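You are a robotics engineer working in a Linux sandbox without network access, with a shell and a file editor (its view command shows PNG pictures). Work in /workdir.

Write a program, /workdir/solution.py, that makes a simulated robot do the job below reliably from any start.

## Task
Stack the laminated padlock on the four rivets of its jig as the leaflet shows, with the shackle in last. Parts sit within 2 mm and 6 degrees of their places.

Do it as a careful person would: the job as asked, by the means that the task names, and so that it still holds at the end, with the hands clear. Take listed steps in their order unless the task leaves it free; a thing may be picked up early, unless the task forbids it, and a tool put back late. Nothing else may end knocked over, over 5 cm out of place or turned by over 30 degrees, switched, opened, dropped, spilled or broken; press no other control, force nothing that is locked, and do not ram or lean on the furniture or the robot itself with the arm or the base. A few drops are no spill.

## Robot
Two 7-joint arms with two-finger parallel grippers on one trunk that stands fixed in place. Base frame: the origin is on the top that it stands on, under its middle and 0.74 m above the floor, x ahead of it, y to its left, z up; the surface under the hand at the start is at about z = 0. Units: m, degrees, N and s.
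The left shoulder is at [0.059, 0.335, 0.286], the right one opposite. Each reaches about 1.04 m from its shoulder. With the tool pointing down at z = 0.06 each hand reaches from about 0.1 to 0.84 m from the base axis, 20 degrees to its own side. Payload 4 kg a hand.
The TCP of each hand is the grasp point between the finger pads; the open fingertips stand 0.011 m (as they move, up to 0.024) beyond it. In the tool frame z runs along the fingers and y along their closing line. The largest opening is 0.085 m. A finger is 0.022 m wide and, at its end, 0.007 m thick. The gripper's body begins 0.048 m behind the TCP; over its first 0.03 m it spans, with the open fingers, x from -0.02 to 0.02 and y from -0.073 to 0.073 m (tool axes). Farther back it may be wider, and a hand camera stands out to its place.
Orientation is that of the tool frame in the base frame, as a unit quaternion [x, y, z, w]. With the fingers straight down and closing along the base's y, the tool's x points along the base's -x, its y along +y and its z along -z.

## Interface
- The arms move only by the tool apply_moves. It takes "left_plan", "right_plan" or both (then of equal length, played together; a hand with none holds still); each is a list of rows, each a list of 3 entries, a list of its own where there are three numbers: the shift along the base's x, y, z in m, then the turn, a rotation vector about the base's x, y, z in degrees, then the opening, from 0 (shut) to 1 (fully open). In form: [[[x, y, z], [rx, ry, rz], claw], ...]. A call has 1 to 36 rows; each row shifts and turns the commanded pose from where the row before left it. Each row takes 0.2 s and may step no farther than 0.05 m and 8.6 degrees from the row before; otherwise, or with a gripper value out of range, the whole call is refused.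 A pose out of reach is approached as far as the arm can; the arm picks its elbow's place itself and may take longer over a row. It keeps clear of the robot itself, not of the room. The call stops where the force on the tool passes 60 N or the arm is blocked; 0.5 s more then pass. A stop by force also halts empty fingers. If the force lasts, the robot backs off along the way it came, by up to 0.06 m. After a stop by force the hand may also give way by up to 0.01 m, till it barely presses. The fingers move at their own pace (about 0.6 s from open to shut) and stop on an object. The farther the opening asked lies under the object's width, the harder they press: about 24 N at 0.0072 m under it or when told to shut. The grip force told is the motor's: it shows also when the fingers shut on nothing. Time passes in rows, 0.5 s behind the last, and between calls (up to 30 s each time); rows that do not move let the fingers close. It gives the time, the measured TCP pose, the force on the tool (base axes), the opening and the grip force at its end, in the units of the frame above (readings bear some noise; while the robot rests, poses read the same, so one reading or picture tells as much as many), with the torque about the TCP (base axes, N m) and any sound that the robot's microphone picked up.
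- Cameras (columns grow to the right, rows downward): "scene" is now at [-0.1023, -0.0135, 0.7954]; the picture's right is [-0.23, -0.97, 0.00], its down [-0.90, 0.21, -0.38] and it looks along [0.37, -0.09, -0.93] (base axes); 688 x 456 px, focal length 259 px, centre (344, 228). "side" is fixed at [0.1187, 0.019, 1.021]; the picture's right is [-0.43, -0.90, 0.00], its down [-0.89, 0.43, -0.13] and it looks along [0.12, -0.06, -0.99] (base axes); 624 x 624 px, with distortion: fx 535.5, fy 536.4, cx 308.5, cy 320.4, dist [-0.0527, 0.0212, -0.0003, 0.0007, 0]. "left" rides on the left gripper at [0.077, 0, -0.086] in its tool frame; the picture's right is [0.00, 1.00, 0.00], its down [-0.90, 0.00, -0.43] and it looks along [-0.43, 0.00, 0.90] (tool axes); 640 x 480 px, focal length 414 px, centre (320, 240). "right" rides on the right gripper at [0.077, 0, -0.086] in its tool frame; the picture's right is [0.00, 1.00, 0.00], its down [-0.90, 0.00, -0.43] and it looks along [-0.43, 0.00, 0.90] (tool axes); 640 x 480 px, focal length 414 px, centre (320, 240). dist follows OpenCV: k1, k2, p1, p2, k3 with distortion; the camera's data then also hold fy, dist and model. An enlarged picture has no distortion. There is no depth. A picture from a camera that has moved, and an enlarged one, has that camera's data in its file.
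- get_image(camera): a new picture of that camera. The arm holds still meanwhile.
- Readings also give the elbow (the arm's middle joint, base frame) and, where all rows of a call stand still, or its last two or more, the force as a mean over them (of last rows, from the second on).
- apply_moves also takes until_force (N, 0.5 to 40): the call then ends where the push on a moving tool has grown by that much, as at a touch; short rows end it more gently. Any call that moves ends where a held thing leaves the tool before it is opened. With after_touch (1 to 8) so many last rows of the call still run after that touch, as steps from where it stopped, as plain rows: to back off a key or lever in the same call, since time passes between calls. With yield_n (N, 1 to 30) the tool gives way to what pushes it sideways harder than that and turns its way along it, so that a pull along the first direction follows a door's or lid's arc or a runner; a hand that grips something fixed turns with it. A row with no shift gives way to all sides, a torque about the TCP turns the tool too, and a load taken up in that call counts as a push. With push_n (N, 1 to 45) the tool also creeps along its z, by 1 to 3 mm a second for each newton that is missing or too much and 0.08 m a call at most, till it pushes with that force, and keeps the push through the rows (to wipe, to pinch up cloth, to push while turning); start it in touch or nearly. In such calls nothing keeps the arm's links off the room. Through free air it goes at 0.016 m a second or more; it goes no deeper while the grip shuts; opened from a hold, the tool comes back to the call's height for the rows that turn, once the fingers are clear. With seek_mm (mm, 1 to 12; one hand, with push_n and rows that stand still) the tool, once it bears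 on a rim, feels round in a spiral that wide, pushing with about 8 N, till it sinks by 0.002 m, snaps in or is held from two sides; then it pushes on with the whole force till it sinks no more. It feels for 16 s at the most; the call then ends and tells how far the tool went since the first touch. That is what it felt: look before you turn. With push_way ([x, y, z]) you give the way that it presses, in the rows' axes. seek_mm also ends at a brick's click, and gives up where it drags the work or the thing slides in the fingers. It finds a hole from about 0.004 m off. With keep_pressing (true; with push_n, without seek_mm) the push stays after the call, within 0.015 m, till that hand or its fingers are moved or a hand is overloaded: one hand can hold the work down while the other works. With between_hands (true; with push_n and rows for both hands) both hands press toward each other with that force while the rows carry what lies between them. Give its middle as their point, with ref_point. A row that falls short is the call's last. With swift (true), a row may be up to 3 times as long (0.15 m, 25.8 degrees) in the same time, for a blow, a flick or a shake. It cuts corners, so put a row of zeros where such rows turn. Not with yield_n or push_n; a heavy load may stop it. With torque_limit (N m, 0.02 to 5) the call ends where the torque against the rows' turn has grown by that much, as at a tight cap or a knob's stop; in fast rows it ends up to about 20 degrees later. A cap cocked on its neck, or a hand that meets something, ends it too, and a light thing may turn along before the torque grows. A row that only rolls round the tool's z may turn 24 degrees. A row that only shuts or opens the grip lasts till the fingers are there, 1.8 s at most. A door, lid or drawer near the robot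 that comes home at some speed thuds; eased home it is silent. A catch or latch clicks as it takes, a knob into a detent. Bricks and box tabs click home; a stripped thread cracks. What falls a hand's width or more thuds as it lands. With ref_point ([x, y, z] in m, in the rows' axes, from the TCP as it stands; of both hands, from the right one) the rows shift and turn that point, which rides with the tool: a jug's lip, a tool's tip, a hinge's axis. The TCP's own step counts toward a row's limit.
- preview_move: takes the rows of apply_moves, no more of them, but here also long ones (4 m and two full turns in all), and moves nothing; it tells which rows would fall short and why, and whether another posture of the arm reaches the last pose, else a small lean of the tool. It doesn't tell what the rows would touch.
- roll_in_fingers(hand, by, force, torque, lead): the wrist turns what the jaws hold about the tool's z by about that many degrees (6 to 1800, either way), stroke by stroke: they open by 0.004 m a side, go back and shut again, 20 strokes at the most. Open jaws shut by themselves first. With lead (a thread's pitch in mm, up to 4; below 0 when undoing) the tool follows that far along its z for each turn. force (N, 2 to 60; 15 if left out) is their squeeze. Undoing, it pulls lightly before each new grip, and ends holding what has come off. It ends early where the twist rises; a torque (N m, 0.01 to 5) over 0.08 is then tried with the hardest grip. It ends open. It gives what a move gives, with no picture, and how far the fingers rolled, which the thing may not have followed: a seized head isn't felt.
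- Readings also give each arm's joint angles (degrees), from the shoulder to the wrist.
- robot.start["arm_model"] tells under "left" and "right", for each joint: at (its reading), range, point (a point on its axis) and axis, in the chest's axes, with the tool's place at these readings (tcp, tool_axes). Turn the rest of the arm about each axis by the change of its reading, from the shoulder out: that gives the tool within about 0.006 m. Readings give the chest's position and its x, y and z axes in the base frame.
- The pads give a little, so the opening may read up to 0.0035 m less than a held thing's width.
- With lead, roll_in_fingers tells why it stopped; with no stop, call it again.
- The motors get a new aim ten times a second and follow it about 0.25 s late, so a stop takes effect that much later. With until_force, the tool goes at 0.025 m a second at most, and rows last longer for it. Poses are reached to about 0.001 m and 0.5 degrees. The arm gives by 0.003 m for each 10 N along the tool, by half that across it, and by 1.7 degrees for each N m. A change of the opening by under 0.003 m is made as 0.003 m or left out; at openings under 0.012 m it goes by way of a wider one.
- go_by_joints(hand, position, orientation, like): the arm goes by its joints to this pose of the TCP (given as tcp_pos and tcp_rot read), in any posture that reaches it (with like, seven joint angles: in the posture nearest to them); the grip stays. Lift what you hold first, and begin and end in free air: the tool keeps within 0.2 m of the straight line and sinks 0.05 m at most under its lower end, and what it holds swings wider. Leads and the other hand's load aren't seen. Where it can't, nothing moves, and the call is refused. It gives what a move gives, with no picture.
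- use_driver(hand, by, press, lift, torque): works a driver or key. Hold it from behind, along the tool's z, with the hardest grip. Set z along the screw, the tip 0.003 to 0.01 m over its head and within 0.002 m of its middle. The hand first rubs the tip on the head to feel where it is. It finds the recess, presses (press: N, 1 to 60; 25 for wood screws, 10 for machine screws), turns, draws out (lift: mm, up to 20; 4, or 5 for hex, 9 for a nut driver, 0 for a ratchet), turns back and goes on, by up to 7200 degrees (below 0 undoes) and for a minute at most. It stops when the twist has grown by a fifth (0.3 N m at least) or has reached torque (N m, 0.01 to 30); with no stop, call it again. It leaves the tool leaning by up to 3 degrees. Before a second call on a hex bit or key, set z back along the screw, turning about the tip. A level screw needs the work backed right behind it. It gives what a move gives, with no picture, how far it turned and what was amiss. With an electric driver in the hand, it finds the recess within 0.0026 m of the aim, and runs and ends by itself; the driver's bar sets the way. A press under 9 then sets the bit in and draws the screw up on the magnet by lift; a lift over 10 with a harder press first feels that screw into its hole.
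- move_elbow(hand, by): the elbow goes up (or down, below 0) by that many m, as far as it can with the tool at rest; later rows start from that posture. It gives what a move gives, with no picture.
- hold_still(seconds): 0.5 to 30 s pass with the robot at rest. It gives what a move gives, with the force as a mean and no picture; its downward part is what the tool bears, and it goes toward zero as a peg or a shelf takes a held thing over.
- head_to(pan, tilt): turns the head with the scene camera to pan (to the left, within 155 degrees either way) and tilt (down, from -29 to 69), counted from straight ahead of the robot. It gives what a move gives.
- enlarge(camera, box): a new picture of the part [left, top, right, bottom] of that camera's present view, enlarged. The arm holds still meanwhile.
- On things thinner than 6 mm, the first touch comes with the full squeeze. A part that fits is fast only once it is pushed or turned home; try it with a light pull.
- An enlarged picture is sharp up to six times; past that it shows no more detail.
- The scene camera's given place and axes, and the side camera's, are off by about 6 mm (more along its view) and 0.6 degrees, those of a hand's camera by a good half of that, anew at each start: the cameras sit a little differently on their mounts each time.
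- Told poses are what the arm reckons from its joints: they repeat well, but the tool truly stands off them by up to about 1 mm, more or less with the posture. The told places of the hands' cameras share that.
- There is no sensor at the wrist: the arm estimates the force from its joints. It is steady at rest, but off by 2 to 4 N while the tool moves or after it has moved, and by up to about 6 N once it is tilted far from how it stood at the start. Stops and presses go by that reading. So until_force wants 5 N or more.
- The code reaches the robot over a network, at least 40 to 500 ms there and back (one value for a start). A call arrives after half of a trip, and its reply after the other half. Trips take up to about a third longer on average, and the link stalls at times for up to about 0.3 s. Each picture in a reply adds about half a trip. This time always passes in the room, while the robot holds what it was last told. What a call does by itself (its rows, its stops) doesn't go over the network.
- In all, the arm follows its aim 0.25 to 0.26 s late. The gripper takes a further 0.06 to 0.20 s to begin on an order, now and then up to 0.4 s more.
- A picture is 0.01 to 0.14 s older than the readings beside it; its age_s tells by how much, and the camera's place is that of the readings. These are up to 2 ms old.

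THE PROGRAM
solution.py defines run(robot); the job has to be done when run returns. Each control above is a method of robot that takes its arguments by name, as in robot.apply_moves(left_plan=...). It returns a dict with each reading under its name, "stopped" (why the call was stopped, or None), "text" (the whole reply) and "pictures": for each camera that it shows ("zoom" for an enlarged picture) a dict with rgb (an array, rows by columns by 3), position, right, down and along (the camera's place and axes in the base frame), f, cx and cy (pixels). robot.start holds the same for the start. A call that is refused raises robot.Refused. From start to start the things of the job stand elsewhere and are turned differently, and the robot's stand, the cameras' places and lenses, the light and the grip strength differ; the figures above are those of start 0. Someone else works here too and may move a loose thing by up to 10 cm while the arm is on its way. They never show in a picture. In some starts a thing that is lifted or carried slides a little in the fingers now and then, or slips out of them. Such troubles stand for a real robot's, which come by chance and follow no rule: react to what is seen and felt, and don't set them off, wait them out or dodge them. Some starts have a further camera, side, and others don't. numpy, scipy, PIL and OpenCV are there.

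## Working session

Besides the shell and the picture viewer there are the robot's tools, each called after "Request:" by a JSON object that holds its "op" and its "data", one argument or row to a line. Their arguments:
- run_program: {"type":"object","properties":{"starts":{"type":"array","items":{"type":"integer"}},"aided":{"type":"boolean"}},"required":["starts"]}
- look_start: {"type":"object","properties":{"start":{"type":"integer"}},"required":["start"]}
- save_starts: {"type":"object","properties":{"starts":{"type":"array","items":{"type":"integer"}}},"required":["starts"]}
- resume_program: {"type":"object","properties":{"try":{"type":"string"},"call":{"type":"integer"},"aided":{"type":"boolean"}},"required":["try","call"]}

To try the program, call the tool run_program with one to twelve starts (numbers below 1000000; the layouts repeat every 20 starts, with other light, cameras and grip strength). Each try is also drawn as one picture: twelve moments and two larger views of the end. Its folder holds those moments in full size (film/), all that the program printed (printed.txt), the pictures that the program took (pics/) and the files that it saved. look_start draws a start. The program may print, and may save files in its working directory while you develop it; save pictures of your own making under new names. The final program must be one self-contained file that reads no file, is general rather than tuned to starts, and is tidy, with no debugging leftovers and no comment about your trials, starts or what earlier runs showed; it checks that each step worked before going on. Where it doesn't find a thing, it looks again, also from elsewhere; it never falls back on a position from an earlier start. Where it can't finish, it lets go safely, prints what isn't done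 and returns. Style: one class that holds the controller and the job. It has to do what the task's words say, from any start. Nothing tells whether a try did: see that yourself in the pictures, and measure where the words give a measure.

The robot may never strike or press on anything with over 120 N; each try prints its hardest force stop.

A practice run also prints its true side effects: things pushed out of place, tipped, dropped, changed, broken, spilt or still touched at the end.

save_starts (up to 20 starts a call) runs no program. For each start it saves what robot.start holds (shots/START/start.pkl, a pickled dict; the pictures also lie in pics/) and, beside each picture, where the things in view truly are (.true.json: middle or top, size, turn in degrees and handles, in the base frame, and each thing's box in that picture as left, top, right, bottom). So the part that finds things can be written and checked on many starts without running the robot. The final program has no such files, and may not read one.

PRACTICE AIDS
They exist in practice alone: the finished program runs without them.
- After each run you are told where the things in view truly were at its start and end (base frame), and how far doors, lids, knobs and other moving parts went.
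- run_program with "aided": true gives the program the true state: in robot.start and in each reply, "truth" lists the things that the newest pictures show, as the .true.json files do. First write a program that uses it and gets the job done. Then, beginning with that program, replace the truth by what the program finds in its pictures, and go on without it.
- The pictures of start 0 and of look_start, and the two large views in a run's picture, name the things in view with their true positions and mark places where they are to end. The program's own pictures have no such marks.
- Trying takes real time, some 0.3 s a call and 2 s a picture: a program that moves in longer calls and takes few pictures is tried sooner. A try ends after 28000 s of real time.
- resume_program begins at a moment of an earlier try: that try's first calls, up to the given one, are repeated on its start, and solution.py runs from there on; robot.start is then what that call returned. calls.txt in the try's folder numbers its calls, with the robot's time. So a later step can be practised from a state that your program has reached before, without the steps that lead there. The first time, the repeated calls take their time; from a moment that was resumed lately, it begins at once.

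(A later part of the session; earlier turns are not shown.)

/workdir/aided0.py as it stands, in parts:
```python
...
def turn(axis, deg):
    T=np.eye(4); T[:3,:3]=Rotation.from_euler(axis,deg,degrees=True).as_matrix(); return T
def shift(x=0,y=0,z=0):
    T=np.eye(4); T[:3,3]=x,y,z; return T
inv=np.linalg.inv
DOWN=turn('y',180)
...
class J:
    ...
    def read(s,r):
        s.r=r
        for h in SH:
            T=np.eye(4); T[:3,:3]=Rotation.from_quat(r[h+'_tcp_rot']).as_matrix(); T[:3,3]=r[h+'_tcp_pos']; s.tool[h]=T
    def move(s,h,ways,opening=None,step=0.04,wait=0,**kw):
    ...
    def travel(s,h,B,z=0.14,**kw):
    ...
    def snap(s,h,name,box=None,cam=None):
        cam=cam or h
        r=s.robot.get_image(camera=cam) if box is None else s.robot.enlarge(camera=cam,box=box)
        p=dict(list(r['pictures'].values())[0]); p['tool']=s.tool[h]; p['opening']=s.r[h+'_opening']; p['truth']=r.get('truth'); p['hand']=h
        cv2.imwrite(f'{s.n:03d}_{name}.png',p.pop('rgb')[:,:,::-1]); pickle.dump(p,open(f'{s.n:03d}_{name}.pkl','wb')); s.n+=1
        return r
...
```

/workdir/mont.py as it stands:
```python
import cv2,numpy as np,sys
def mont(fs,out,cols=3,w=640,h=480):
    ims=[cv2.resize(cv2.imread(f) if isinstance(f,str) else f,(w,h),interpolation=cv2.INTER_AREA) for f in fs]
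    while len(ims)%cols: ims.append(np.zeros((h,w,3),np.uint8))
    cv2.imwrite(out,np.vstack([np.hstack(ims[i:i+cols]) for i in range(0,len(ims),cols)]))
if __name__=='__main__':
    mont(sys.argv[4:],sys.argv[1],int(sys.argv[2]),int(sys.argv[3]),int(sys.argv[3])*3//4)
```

View /workdir/pics/m.png

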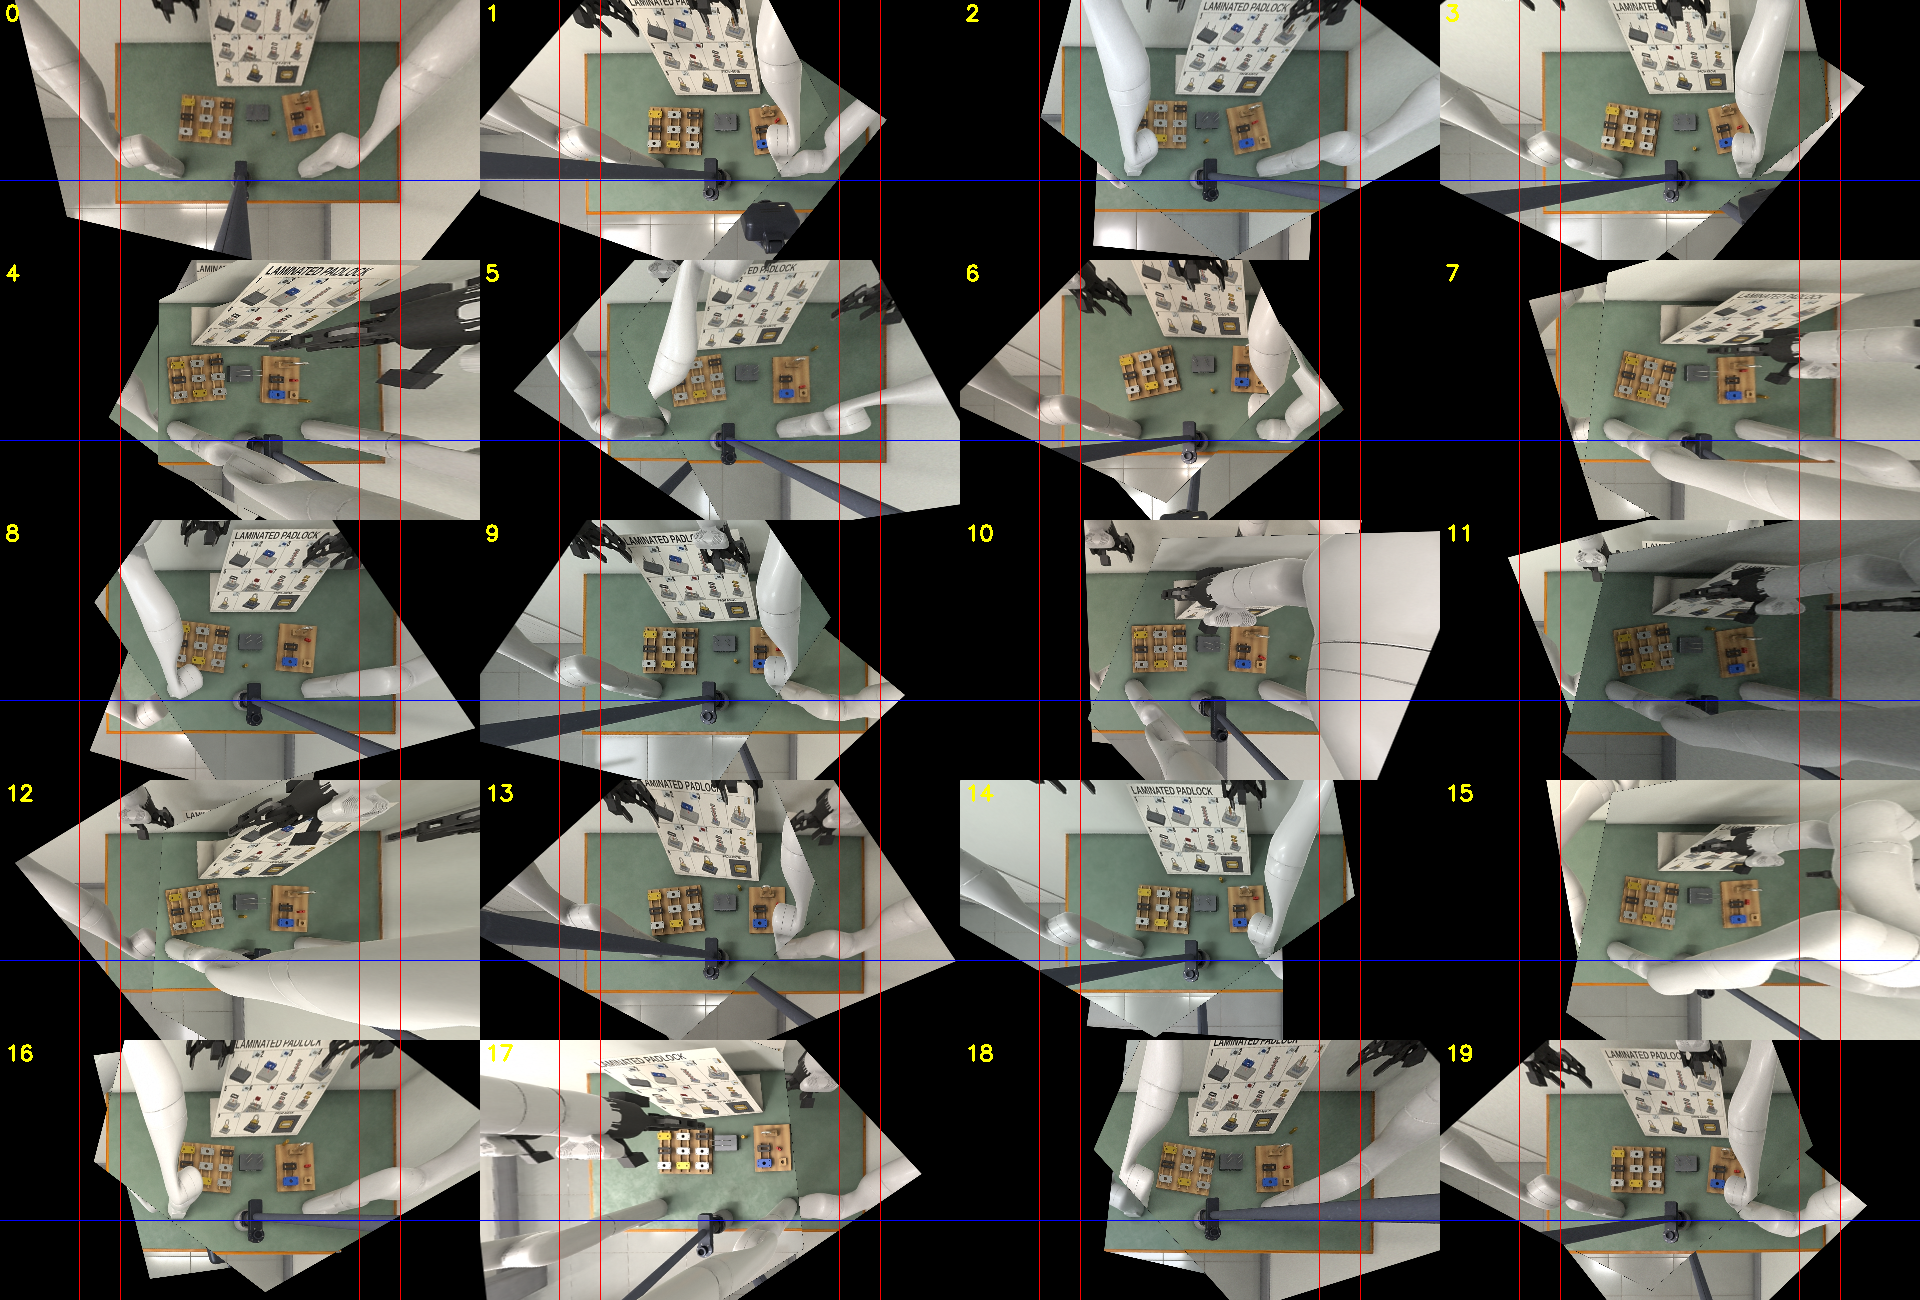

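```bash
cd /workdir; d=runs/009_start6; python3 mont.py pics/m.png 4 480 $d/*blue_hover.png $d/*blue_overz.png $d/*blue_down.png $d/026_*.png $d/*brass_lift.png $d/*brass_overz.png $d/*red_hoverz.png $d/*red_overz.png $d/*loose_hoverz.png $d/*loose_lift.png $d/*loose_overz.png $(ls $d/*_gold_overz.png | tail -1) && echo ok
```

```text
ok
```

View /workdir/pics/m.png

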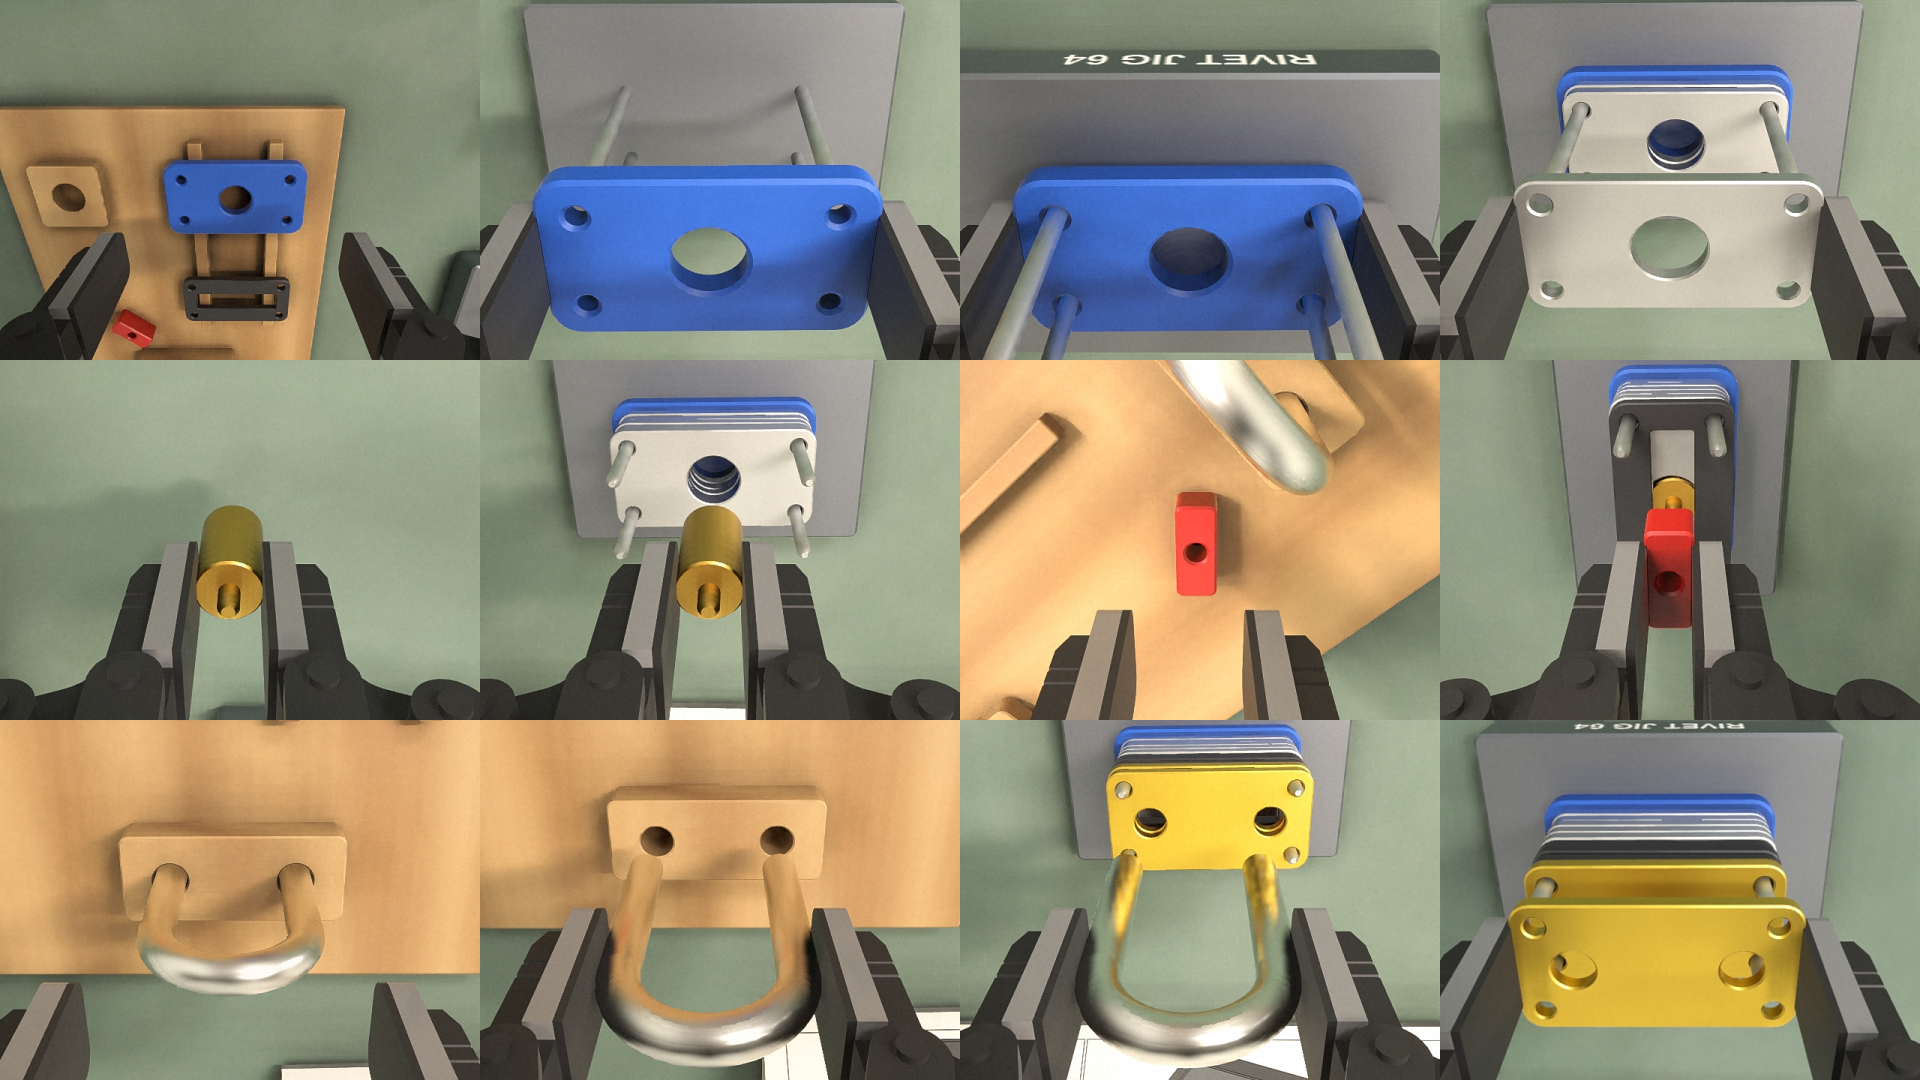

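```bash
cd /workdir; tail -14 runs/009_start6/calls.txt; cat > solution.py <<'EOF'
import numpy as np
def run(robot):
    print(robot.start['text'])
    r=robot.hold_still(seconds=0.5); print(r['text'])
    print(robot.preview_move(right_plan=[[[0,0,0.04],[0,0,0],0.4],[[-0.048,0.236,0],[0,0,3],0.4]])['text'])
    r=robot.apply_moves(right_plan=[[[0,0,0.04],[0,0,0],0.45]]+[[[-0.048/8,0.236/8,0],[0,0,3/8],0.45]]*8);print(r['text'])
EOF
```

```text
224 341.6 s apply_moves
225 342.8 s apply_moves
226 344.0 s apply_moves
227 344.1 s enlarge
228 347.1 s apply_moves
229 348.1 s apply_moves
230 348.3 s get_image
231 348.5 s enlarge
232 352.4 s apply_moves
233 352.7 s enlarge
234 354.2 s apply_moves
235 355.2 s apply_moves
236 355.3 s enlarge
237 361.8 s apply_moves
```

Request:
{"op": "resume_program", "data": {
  "try": "009_start6",
  "call": 226,
  "aided": true
}}

```text
start 6: the program ran to its end; ended at 348 s after 3 calls; force stops 0; side effects: lp shackle is still touched; picture: runs/010_start6/film.png
truly, at the start (base frame, m): blue bumper middle [0.291, -0.223, 0.021], turned -93.0 degrees; silver body plate middle [0.294, 0.129, 0.019], turned -78.0 degrees; silver body plate middle [0.415, 0.251, 0.019], turned -78.0 degrees; silver body plate middle [0.255, 0.313, 0.019], turned -78.0 degrees; silver body plate middle [0.364, 0.144, 0.019], turned -78.0 degrees; silver body plate middle [0.345, 0.236, 0.019], turned -78.0 degrees; black window plate middle [0.435, 0.159, 0.019], turned -78.0 degrees; black window plate middle [0.325, 0.328, 0.019], turned -78.0 degrees; black window plate middle [0.363, -0.227, 0.019], turned -93.0 degrees; gold top plate middle [0.275, 0.221, 0.019], turned -78.0 degrees; gold top plate middle [0.396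, 0.343, 0.019], turned -78.0 degrees; brass lock core middle [0.249, -0.078, 0.017], turned -32.0 degrees; red locking bar middle [0.39, -0.297, 0.015], turned -135.0 degrees; loose shackle middle [0.433, -0.266, 0.045], turned -93.0 degrees; plate board middle [0.345, 0.236, 0.009], turned -78.0 degrees; laminated padlock leaflet middle [0.623, -0.045, 0.133], turned -91.0 degrees
truly, at the end (base frame, m): blue bumper middle [0.386, -0.03, 0.02], turned -90.0 degrees; silver body plate middle [0.385, -0.03, 0.025], turned -90.0 degrees; silver body plate middle [0.385, -0.03, 0.037], turned -90.0 degrees; silver body plate middle [0.385, -0.03, 0.041], turned -90.0 degrees; silver body plate middle [0.385, -0.03, 0.029], turned -90.0 degrees; silver body plate middle [0.385, -0.03, 0.033], turned -90.0 degrees; black window plate middle [0.385, -0.03, 0.049], turned -90.0 degrees; black window plate middle [0.386, -0.031, 0.053], turned -90.0 degrees; black window plate middle [0.386, -0.031, 0.045], turned -90.0 degrees; gold top plate middle [0.385, -0.03, 0.057], turned -90.0 degrees; gold top plate middle [0.386, -0.03, 0.061], turned -90.0 degrees; brass lock core middle [0.386, -0.03, 0.033], turned -33.0 degrees; red locking bar middle [0.385, -0.03, 0.049], turned -90.0 degrees; loose shackle middle [0.387, -0.039, 0.115], turned -90.0 degrees; rivet jig middle [0.385, -0.031, 0.034], turned -90.0 degrees; laminated padlock leaflet middle [0.623, -0.045, 0.133], turned -91.0 degrees
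: 0.0707
left_grip_force: 0.1
left_joint angles: [-120.4, 4.7, -53.9, 105.1, 3.8, 72.1, 175.7]
left_elbow: [0.0378, 0.3511, 0.7059]
right_tcp_pos: [0.4329, -0.267, 0.0971]
right_tcp_rot: [0.027, 1.0, -0.001, 0.001]
right_ft_force: [1.1, -2.1, 0.2]
right_ft_torque: [0.29, 0.08, -0.14]
right_opening: 0.0477
right_grip_force: 37.9
right_joint angles: [148.9, -38.6, 125.0, 118.0, 44.6, 47.0, 125.9]
right_elbow: [0.2889, -0.45, 0.618]
right joints allow a turn about the tool's z of: [330.0, -70.0]
chest position: [-0.0001, -0.0001, 0.2857]
chest axes: [[1.0, 0.0, 0.0], [0.0, 1.0, 0.0], [0.0, 0.0, 1.0]]
clock: 345.1
left_tcp_pos: [0.1702, 0.6205, 0.3002]
left_tcp_rot: [-0.572, 0.821, -0.001, 0.002]
left_ft_force: [0.8, -0.1, 0.5]
left_mean force: [0.8, -0.06, 0.5]
left_ft_torque: [-0.2, 0.1, 0.01]
left_opening: 0.0707
left_grip_force: 0.1
left_joint angles: [-120.4, 4.7, -53.9, 105.1, 3.8, 72.1, 175.7]
left_elbow: [0.0378, 0.3511, 0.7059]
right_tcp_pos: [0.4329, -0.2668, 0.0968]
right_tcp_rot: [0.027, 1.0, -0.001, 0.001]
right_ft_force: [1.0, -2.1, 0.1]
right_mean force: [0.92, -2.06, 0.14]
right_ft_torque: [0.29, 0.06, -0.15]
right_opening: 0.0477
right_grip_force: 36.9
right_joint angles: [149.0, -38.6, 125.0, 118.0, 44.6, 46.9, 125.9]
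right_elbow: [0.2901, -0.4499, 0.6179]
chest position: [-0.0001, -0.0001, 0.2857]
chest axes: [[1.0, 0.0, 0.0], [0.0, 1.0, 0.0], [0.0, 0.0, 1.0]]
right hand would fall short: row 2 (row 2: joint 1 at its end (1 is at the shoulder); short by 0.009 m and 0.0 degrees; another posture of the arm reaches the last pose)
clock: 348.0
left_tcp_pos: [0.1702, 0.6206, 0.3001]
left_tcp_rot: [-0.572, 0.82, -0.001, 0.001]
left_ft_force: [0.9, 0.0, 0.5]
left_ft_torque: [-0.24, 0.11, 0.02]
left_opening: 0.0707
left_grip_force: 0.1
left_joint angles: [-120.4, 4.7, -53.9, 105.1, 3.8, 72.1, 175.7]
left_elbow: [0.0378, 0.3511, 0.7059]
right_tcp_pos: [0.3871, -0.0386, 0.1367]
right_tcp_rot: [-0.003, 1.0, 0.002, 0.003]
right_ft_force: [0.0, -1.5, -0.9]
right_ft_torque: [0.11, -0.09, 0.0]
right_opening: 0.0477
right_grip_force: 37.3
right_joint angles: [175.3, -61.7, 92.7, 104.8, 63.3, 80.6, 83.1]
right_elbow: [0.4271, -0.3481, 0.4909]
right hand out of reach, approached as far as the arm can: row 9 (row 9: joint 1 at its end (1 is at the shoulder); short by 0.009 m and 0.0 degrees)
right joints allow a turn about the tool's z of: [260.0, -90.0]
chest position: [-0.0001, -0.0001, 0.2857]
chest axes: [[1.0, 0.0, 0.0], [0.0, 1.0, 0.0], [0.0, 0.0, 1.0]]
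```

```bash
cd /workdir; sed '/^def run/,$d' aided0.py > base0.py; cat base0.py > solution.py; cat >> solution.py <<'EOF'
def run(robot):
    j=J(robot); h='right'; j.open['right']=0.04
    j.move(h,[shift(z=0.1)@j.aim[h]]); j.travel(h,shift(0.33,-0.10,0.30)@DOWN)
    print(j.r['right_joint angles'])
    try:
        r=robot.go_by_joints(hand=h,position=[0.33,-0.10,0.30],orientation=[0,1,0,0],like=[0,20,-45,95,15,75,120]); print([l for l in r['text'].split('\n') if not l.startswith('left')])
    except robot.Refused as e: print('refused',e); r=j.r
    j.read(r); j.aim[h]=j.tool[h].copy()
    r=robot.move_elbow(hand=h,by=0.2); print(r['right_joint angles'],r['right_elbow'],r['clock'],r['right_tcp_pos'])
    j.move(h,[shift(0.33,-0.10,0.25)@DOWN]); print(j.r['right_joint angles'])
    j.move(h,[shift(0.36,-0.03,0.25)@DOWN]); print(j.r['right_joint angles'])
    CAM=shift(0.0768,0,-0.0859)
    # left camera looks along -y at the right hand
    def look(C,yaw,pitch):
        Rr=turn('z',yaw)@turn('y',-(pitch-25.5))@DOWN
        return shift(*C)@Rr@inv(CAM)
    j.open['left']=0.085
    j.travel('left',shift(0.30,0.35,0.3)@DOWN,z=0.3)
    j.move('left',[look([0.36,0.22,0.30],-90,70)]); print(j.r['left_joint angles'])
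    j.snap('left','side_a'); print(j.tool['right'][:3,3])
    j.move(h,[shift(0.36,-0.03,0.25)@turn('z',-90)@DOWN]); j.snap('left','side_b'); print(j.tool['right'][:3,3])
    pickle.dump(j.tool['right'],open('rt.pkl','wb'))
    j.snap('left','side_bz',[200,20,440,200])
EOF
```

```text
(no output)
```

Request:
{"op": "resume_program", "data": {
  "try": "009_start6",
  "call": 226,
  "aided": true
}}

```text
start 6: the program ran to its end; ended at 362 s after 12 calls; force stops 0; side effects: lp shackle is still touched; picture: runs/011_start6/film.png
truly, at the start (base frame, m): blue bumper middle [0.291, -0.223, 0.021], turned -93.0 degrees; silver body plate middle [0.294, 0.129, 0.019], turned -78.0 degrees; silver body plate middle [0.415, 0.251, 0.019], turned -78.0 degrees; silver body plate middle [0.255, 0.313, 0.019], turned -78.0 degrees; silver body plate middle [0.364, 0.144, 0.019], turned -78.0 degrees; silver body plate middle [0.345, 0.236, 0.019], turned -78.0 degrees; black window plate middle [0.435, 0.159, 0.019], turned -78.0 degrees; black window plate middle [0.325, 0.328, 0.019], turned -78.0 degrees; black window plate middle [0.363, -0.227, 0.019], turned -93.0 degrees; gold top plate middle [0.275, 0.221, 0.019], turned -78.0 degrees; gold top plate middle [0.396, 0.343, 0.019], turned -78.0 degrees; brass lock core middle [0.249, -0.078, 0.017], turned -32.0 degrees; red locking bar middle [0.39, -0.297, 0.015], turned -135.0 degrees; loose shackle middle [0.433, -0.266, 0.045], turned -93.0 degrees; plate board middle [0.345, 0.236, 0.009], turned -78.0 degrees; laminated padlock leaflet middle [0.623, -0.045, 0.133], turned -91.0 degrees
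truly, at the end (base frame, m): blue bumper middle [0.386, -0.03, 0.02], turned -90.0 degrees; silver body plate middle [0.385, -0.03, 0.025], turned -90.0 degrees; silver body plate middle [0.385, -0.03, 0.037], turned -90.0 degrees; silver body plate middle [0.385, -0.03, 0.041], turned -90.0 degrees; silver body plate middle [0.385, -0.03, 0.029], turned -90.0 degrees; silver body plate middle [0.385, -0.03, 0.033], turned -90.0 degrees; black window plate middle [0.385, -0.03, 0.049], turned -90.0 degrees; black window plate middle [0.386, -0.031, 0.053], turned -90.0 degrees; black window plate middle [0.386, -0.031, 0.045], turned -90.0 degrees; gold top plate middle [0.385, -0.03, 0.057], turned -90.0 degrees; gold top plate middle [0.386, -0.03, 0.061], turned -90.0 degrees; red locking bar middle [0.385, -0.03, 0.049], turned -90.0 degrees; loose shackle middle [0.36, -0.03, 0.229], turned -180.0 degrees; rivet jig middle [0.385, -0.031, 0.034], turned -90.0 degrees; laminated padlock leaflet middle [0.623, -0.045, 0.133], turned -91.0 degrees; plate board middle [0.345, 0.236, 0.009], turned -78.0 degrees
[158.3, -16.9, 104.6, 101.6, 16.9, 74.6, 122.6]
refused it found no way there; nothing moved
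[161.5, -14.0, 111.3, 101.5, 13.4, 73.7, 126.8] [0.155, -0.347, 0.696] 349.2 [0.3299, -0.0998, 0.2995]
[164.9, -18.4, 112.9, 108.0, 18.5, 65.7, 121.5]
[175.6, -41.6, 96.8, 95.9, 42.0, 81.2, 95.2]
[-35.5, 82.6, -132.5, 119.1, 62.7, 77.4, 175.3]
[ 0.3606 -0.0297  0.2507]
[ 0.3603 -0.0298  0.2508]
```

```bash
cd /workdir; d=runs/011_start6; python3 mont.py pics/m.png 3 640 $d/000_side_a.png $d/001_side_b.png $d/002_side_bz.png && echo ok
```

```text
ok
```

View /workdir/pics/m.png

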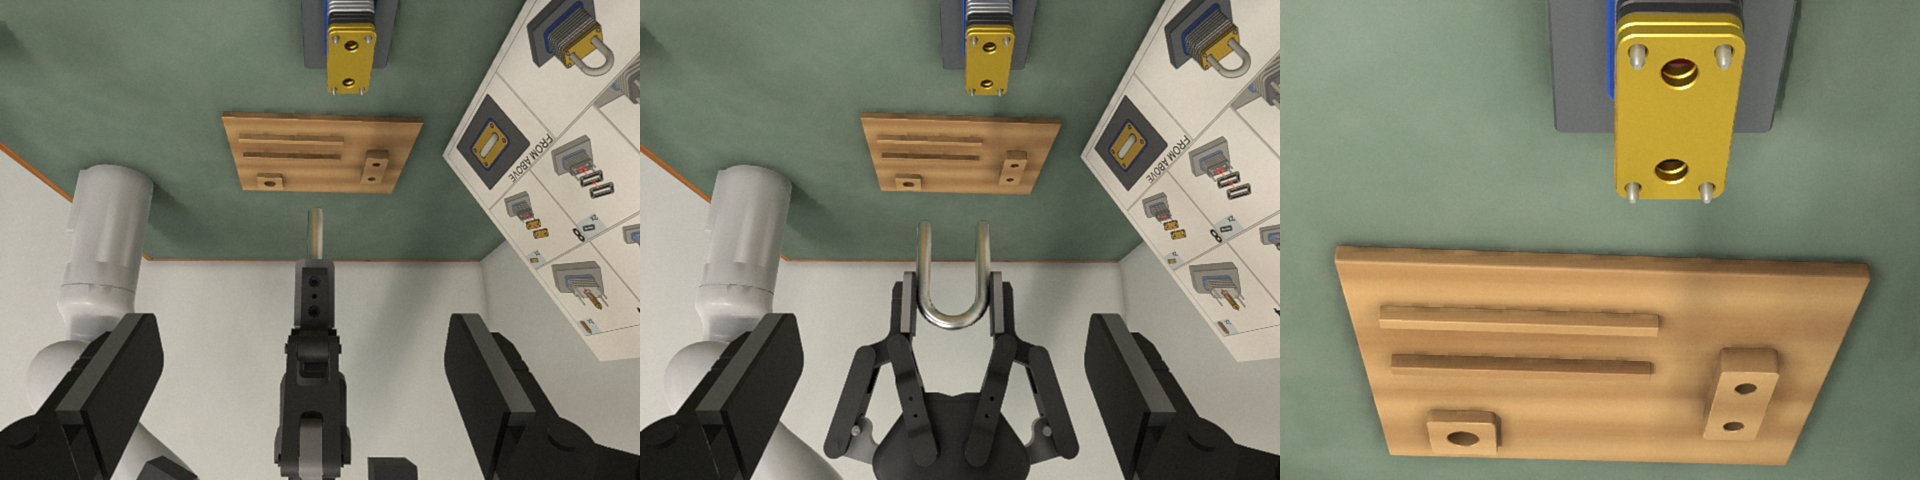

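```bash
cd /workdir; mkdir -p src; cat > meas.py <<'EOF'
import cv2,numpy as np,json,glob,pickle
# radial / linear edge profiles on straight-down close-ups, in mm
def load(run,n):
    f=sorted(glob.glob(f'runs/{run}/pics/*zoom.png'))[n]; p=json.load(open(f[:-4]+'.json')); p['rgb']=cv2.imread(f).astype('f4'); return p
def plane(p,c,z,yaw,hx,hy,res=0.05):
    X,Y=np.meshgrid(np.arange(-hx,hx,res),np.arange(-hy,hy,res))
    a=np.radians(yaw); W=np.stack([c[0]+X*np.cos(a)-Y*np.sin(a),c[1]+X*np.sin(a)+Y*np.cos(a),0*X+z],-1)
    d=W-np.array(p['position'])*1000; zz=d@np.array(p['along'])
    return cv2.remap(p['rgb'],(p['cx']+p['f']*(d@np.array(p['right']))/zz-.5).astype('f4'),(p['cy']+p['f']*(d@np.array(p['down']))/zz-.5).astype('f4'),cv2.INTER_CUBIC)
def peaks(line,h,res=0.05,th=0.5):
    g=np.linalg.norm(np.gradient(cv2.GaussianBlur(line[:,None].copy(),(1,0),0,sigmaY=1.5)[:,0],axis=0),axis=1)
    return [(round(i*res-h,2),round(float(g[i]),1)) for i in range(1,len(g)-1) if g[i]>g[i-1] and g[i]>=g[i+1] and g[i]>th]
run='004_start0'
def show(name,n,c,z,yaw,hx,hy,rows,cols,th=0.8):
    im=plane(load(run,n),c,z,yaw,hx,hy); print('==',name)
    for y in rows: i=int((y+hy)/.05); print(' y=',y,peaks(im[i-4:i+5].mean(0),hx,th=th))
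    for x in cols: i=int((x+hx)/.05); print(' x=',x,peaks(im[:,i-4:i+5].mean(1),hy,th=th))
    return im
if __name__=='__main__':
    ims=[show('jig',0,(335,-80),16,-90,62,45,[0],[0]),
    show('pins',0,(335,-80),68,-90,35,20,[],[]),
    show('core',1,(229,-159),27,0,12,12,[],[]),
    show('bumper',2,(244,-286),24,-80,40,25,[],[]),
    show('window',3,(315,-274),21,-80,38,22,[],[]),
    show('bar',4,(351,-331),21,85,18,10,[],[])]
    for i,im in enumerate(ims): print(im.shape)
    import mont; mont.mont([np.clip(i,0,255).astype('u1') for i in ims],'pics/m.png',3,500,375)
EOF
python3 - <<'EOF'
import sys; sys.path.insert(0,'/workdir')
from meas import *
def centre(im,hx,hy,maskf):
    m=maskf(im).astype('u1'); cs,_=cv2.findContours(m,cv2.RETR_CCOMP,cv2.CHAIN_APPROX_NONE)
    for c in sorted(cs,key=cv2.contourArea)[::-1][:7]:
        if cv2.contourArea(c)<400: continue
        (x,y),(w,h),a=cv2.minAreaRect(c); print('   c',round(x*.05-hx,2),round(y*.05-hy,2),'size',round(w*.05,2),round(h*.05,2),round(a,1),'r',round(np.sqrt(max(w*h-cv2.contourArea(c),0)/(4-np.pi))*.05,2))
im=plane(load(run,2),(244,-286),24,-80,42,27); print('bumper'); centre(im,42,27,lambda i:i[...,0]>i[...,2]+10)
im=plane(load(run,3),(315,-274),21,-80,40,25); print('window'); centre(im,40,25,lambda i:(i[...,2]-i[...,0]<0.15*i[...,2]+5))
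im=plane(load(run,4),(351,-331),21,85,18,10); print('bar'); centre(im,18,10,lambda i:(i[...,2]>1.8*i[...,1])&(i[...,2]>100))
im=plane(load(run,1),(229,-159),27,0,12,12); print('core'); centre(im,12,12,lambda i:i[...,2]>i[...,1])
im=plane(load(run,0),(335,-80),68,-90,36,22); print('pins'); centre(im,36,22,lambda i:i[...,1]>200)
im=plane(load(run,0),(335,-80),16,-90,62,45); print('jig'); centre(im,62,45,lambda i:i[...,0]>i[...,1]-3)
EOF
```

```text
bumper
   c -2.0 -0.51 size 68.1 39.35 0.1 r 9.3
   c -2.0 -0.52 size 15.7 15.55 0.0 r 7.78
   c -27.57 -11.65 size 4.2 4.14 68.2 r 2.08
   c -27.62 10.53 size 4.16 4.1 33.7 r 2.06
   c 23.41 10.49 size 3.68 4.07 45.0 r 1.99
   c 23.37 -11.59 size 4.11 3.54 71.6 r 1.93
window
   c -2.38 -0.68 size 62.05 33.15 0.0 r 7.9
   c -2.45 -0.71 size 12.37 47.51 89.9 r 4.15
   c -28.32 -11.88 size 4.95 5.25 0.0 r 2.58
   c -28.22 10.48 size 5.18 5.02 66.8 r 2.59
   c 23.44 -11.94 size 4.81 4.84 45.0 r 2.4
   c 23.38 10.49 size 4.68 4.83 7.6 r 2.37
bar
   c 1.82 0.41 size 26.22 10.89 0.5 r 2.83
   c 1.85 0.45 size 5.59 5.44 45.0 r 2.72
core
   c -0.07 1.85 size 15.66 15.73 45.0 r 7.85
pins
   c -28.73 -15.27 size 13.45 14.55 90.0 r 10.39
   c -28.02 -12.02 size 2.05 1.98 45.0 r 1.0
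   c -28.0 10.38 size 1.95 1.9 90.0 r 0.99
   c 23.55 -12.08 size 1.8 1.8 45.0 r 0.89
   c 23.6 10.37 size 1.77 1.68 63.4 r 0.86
jig
   c -2.27 -0.72 size 73.65 106.95 90.0 r 11.94
   c 29.17 -15.26 size 5.56 9.21 67.0 r 4.53
   c -34.3 -15.45 size 8.41 5.44 17.8 r 3.92
   c -34.57 12.38 size 5.55 8.03 62.3 r 3.92
   c 30.45 12.77 size 7.45 5.83 24.0 r 3.87
   c -36.06 -16.11 size 2.23 2.19 45.0 r 1.06
   c -36.05 13.0 size 1.8 1.8 90.0 r 0.99
```

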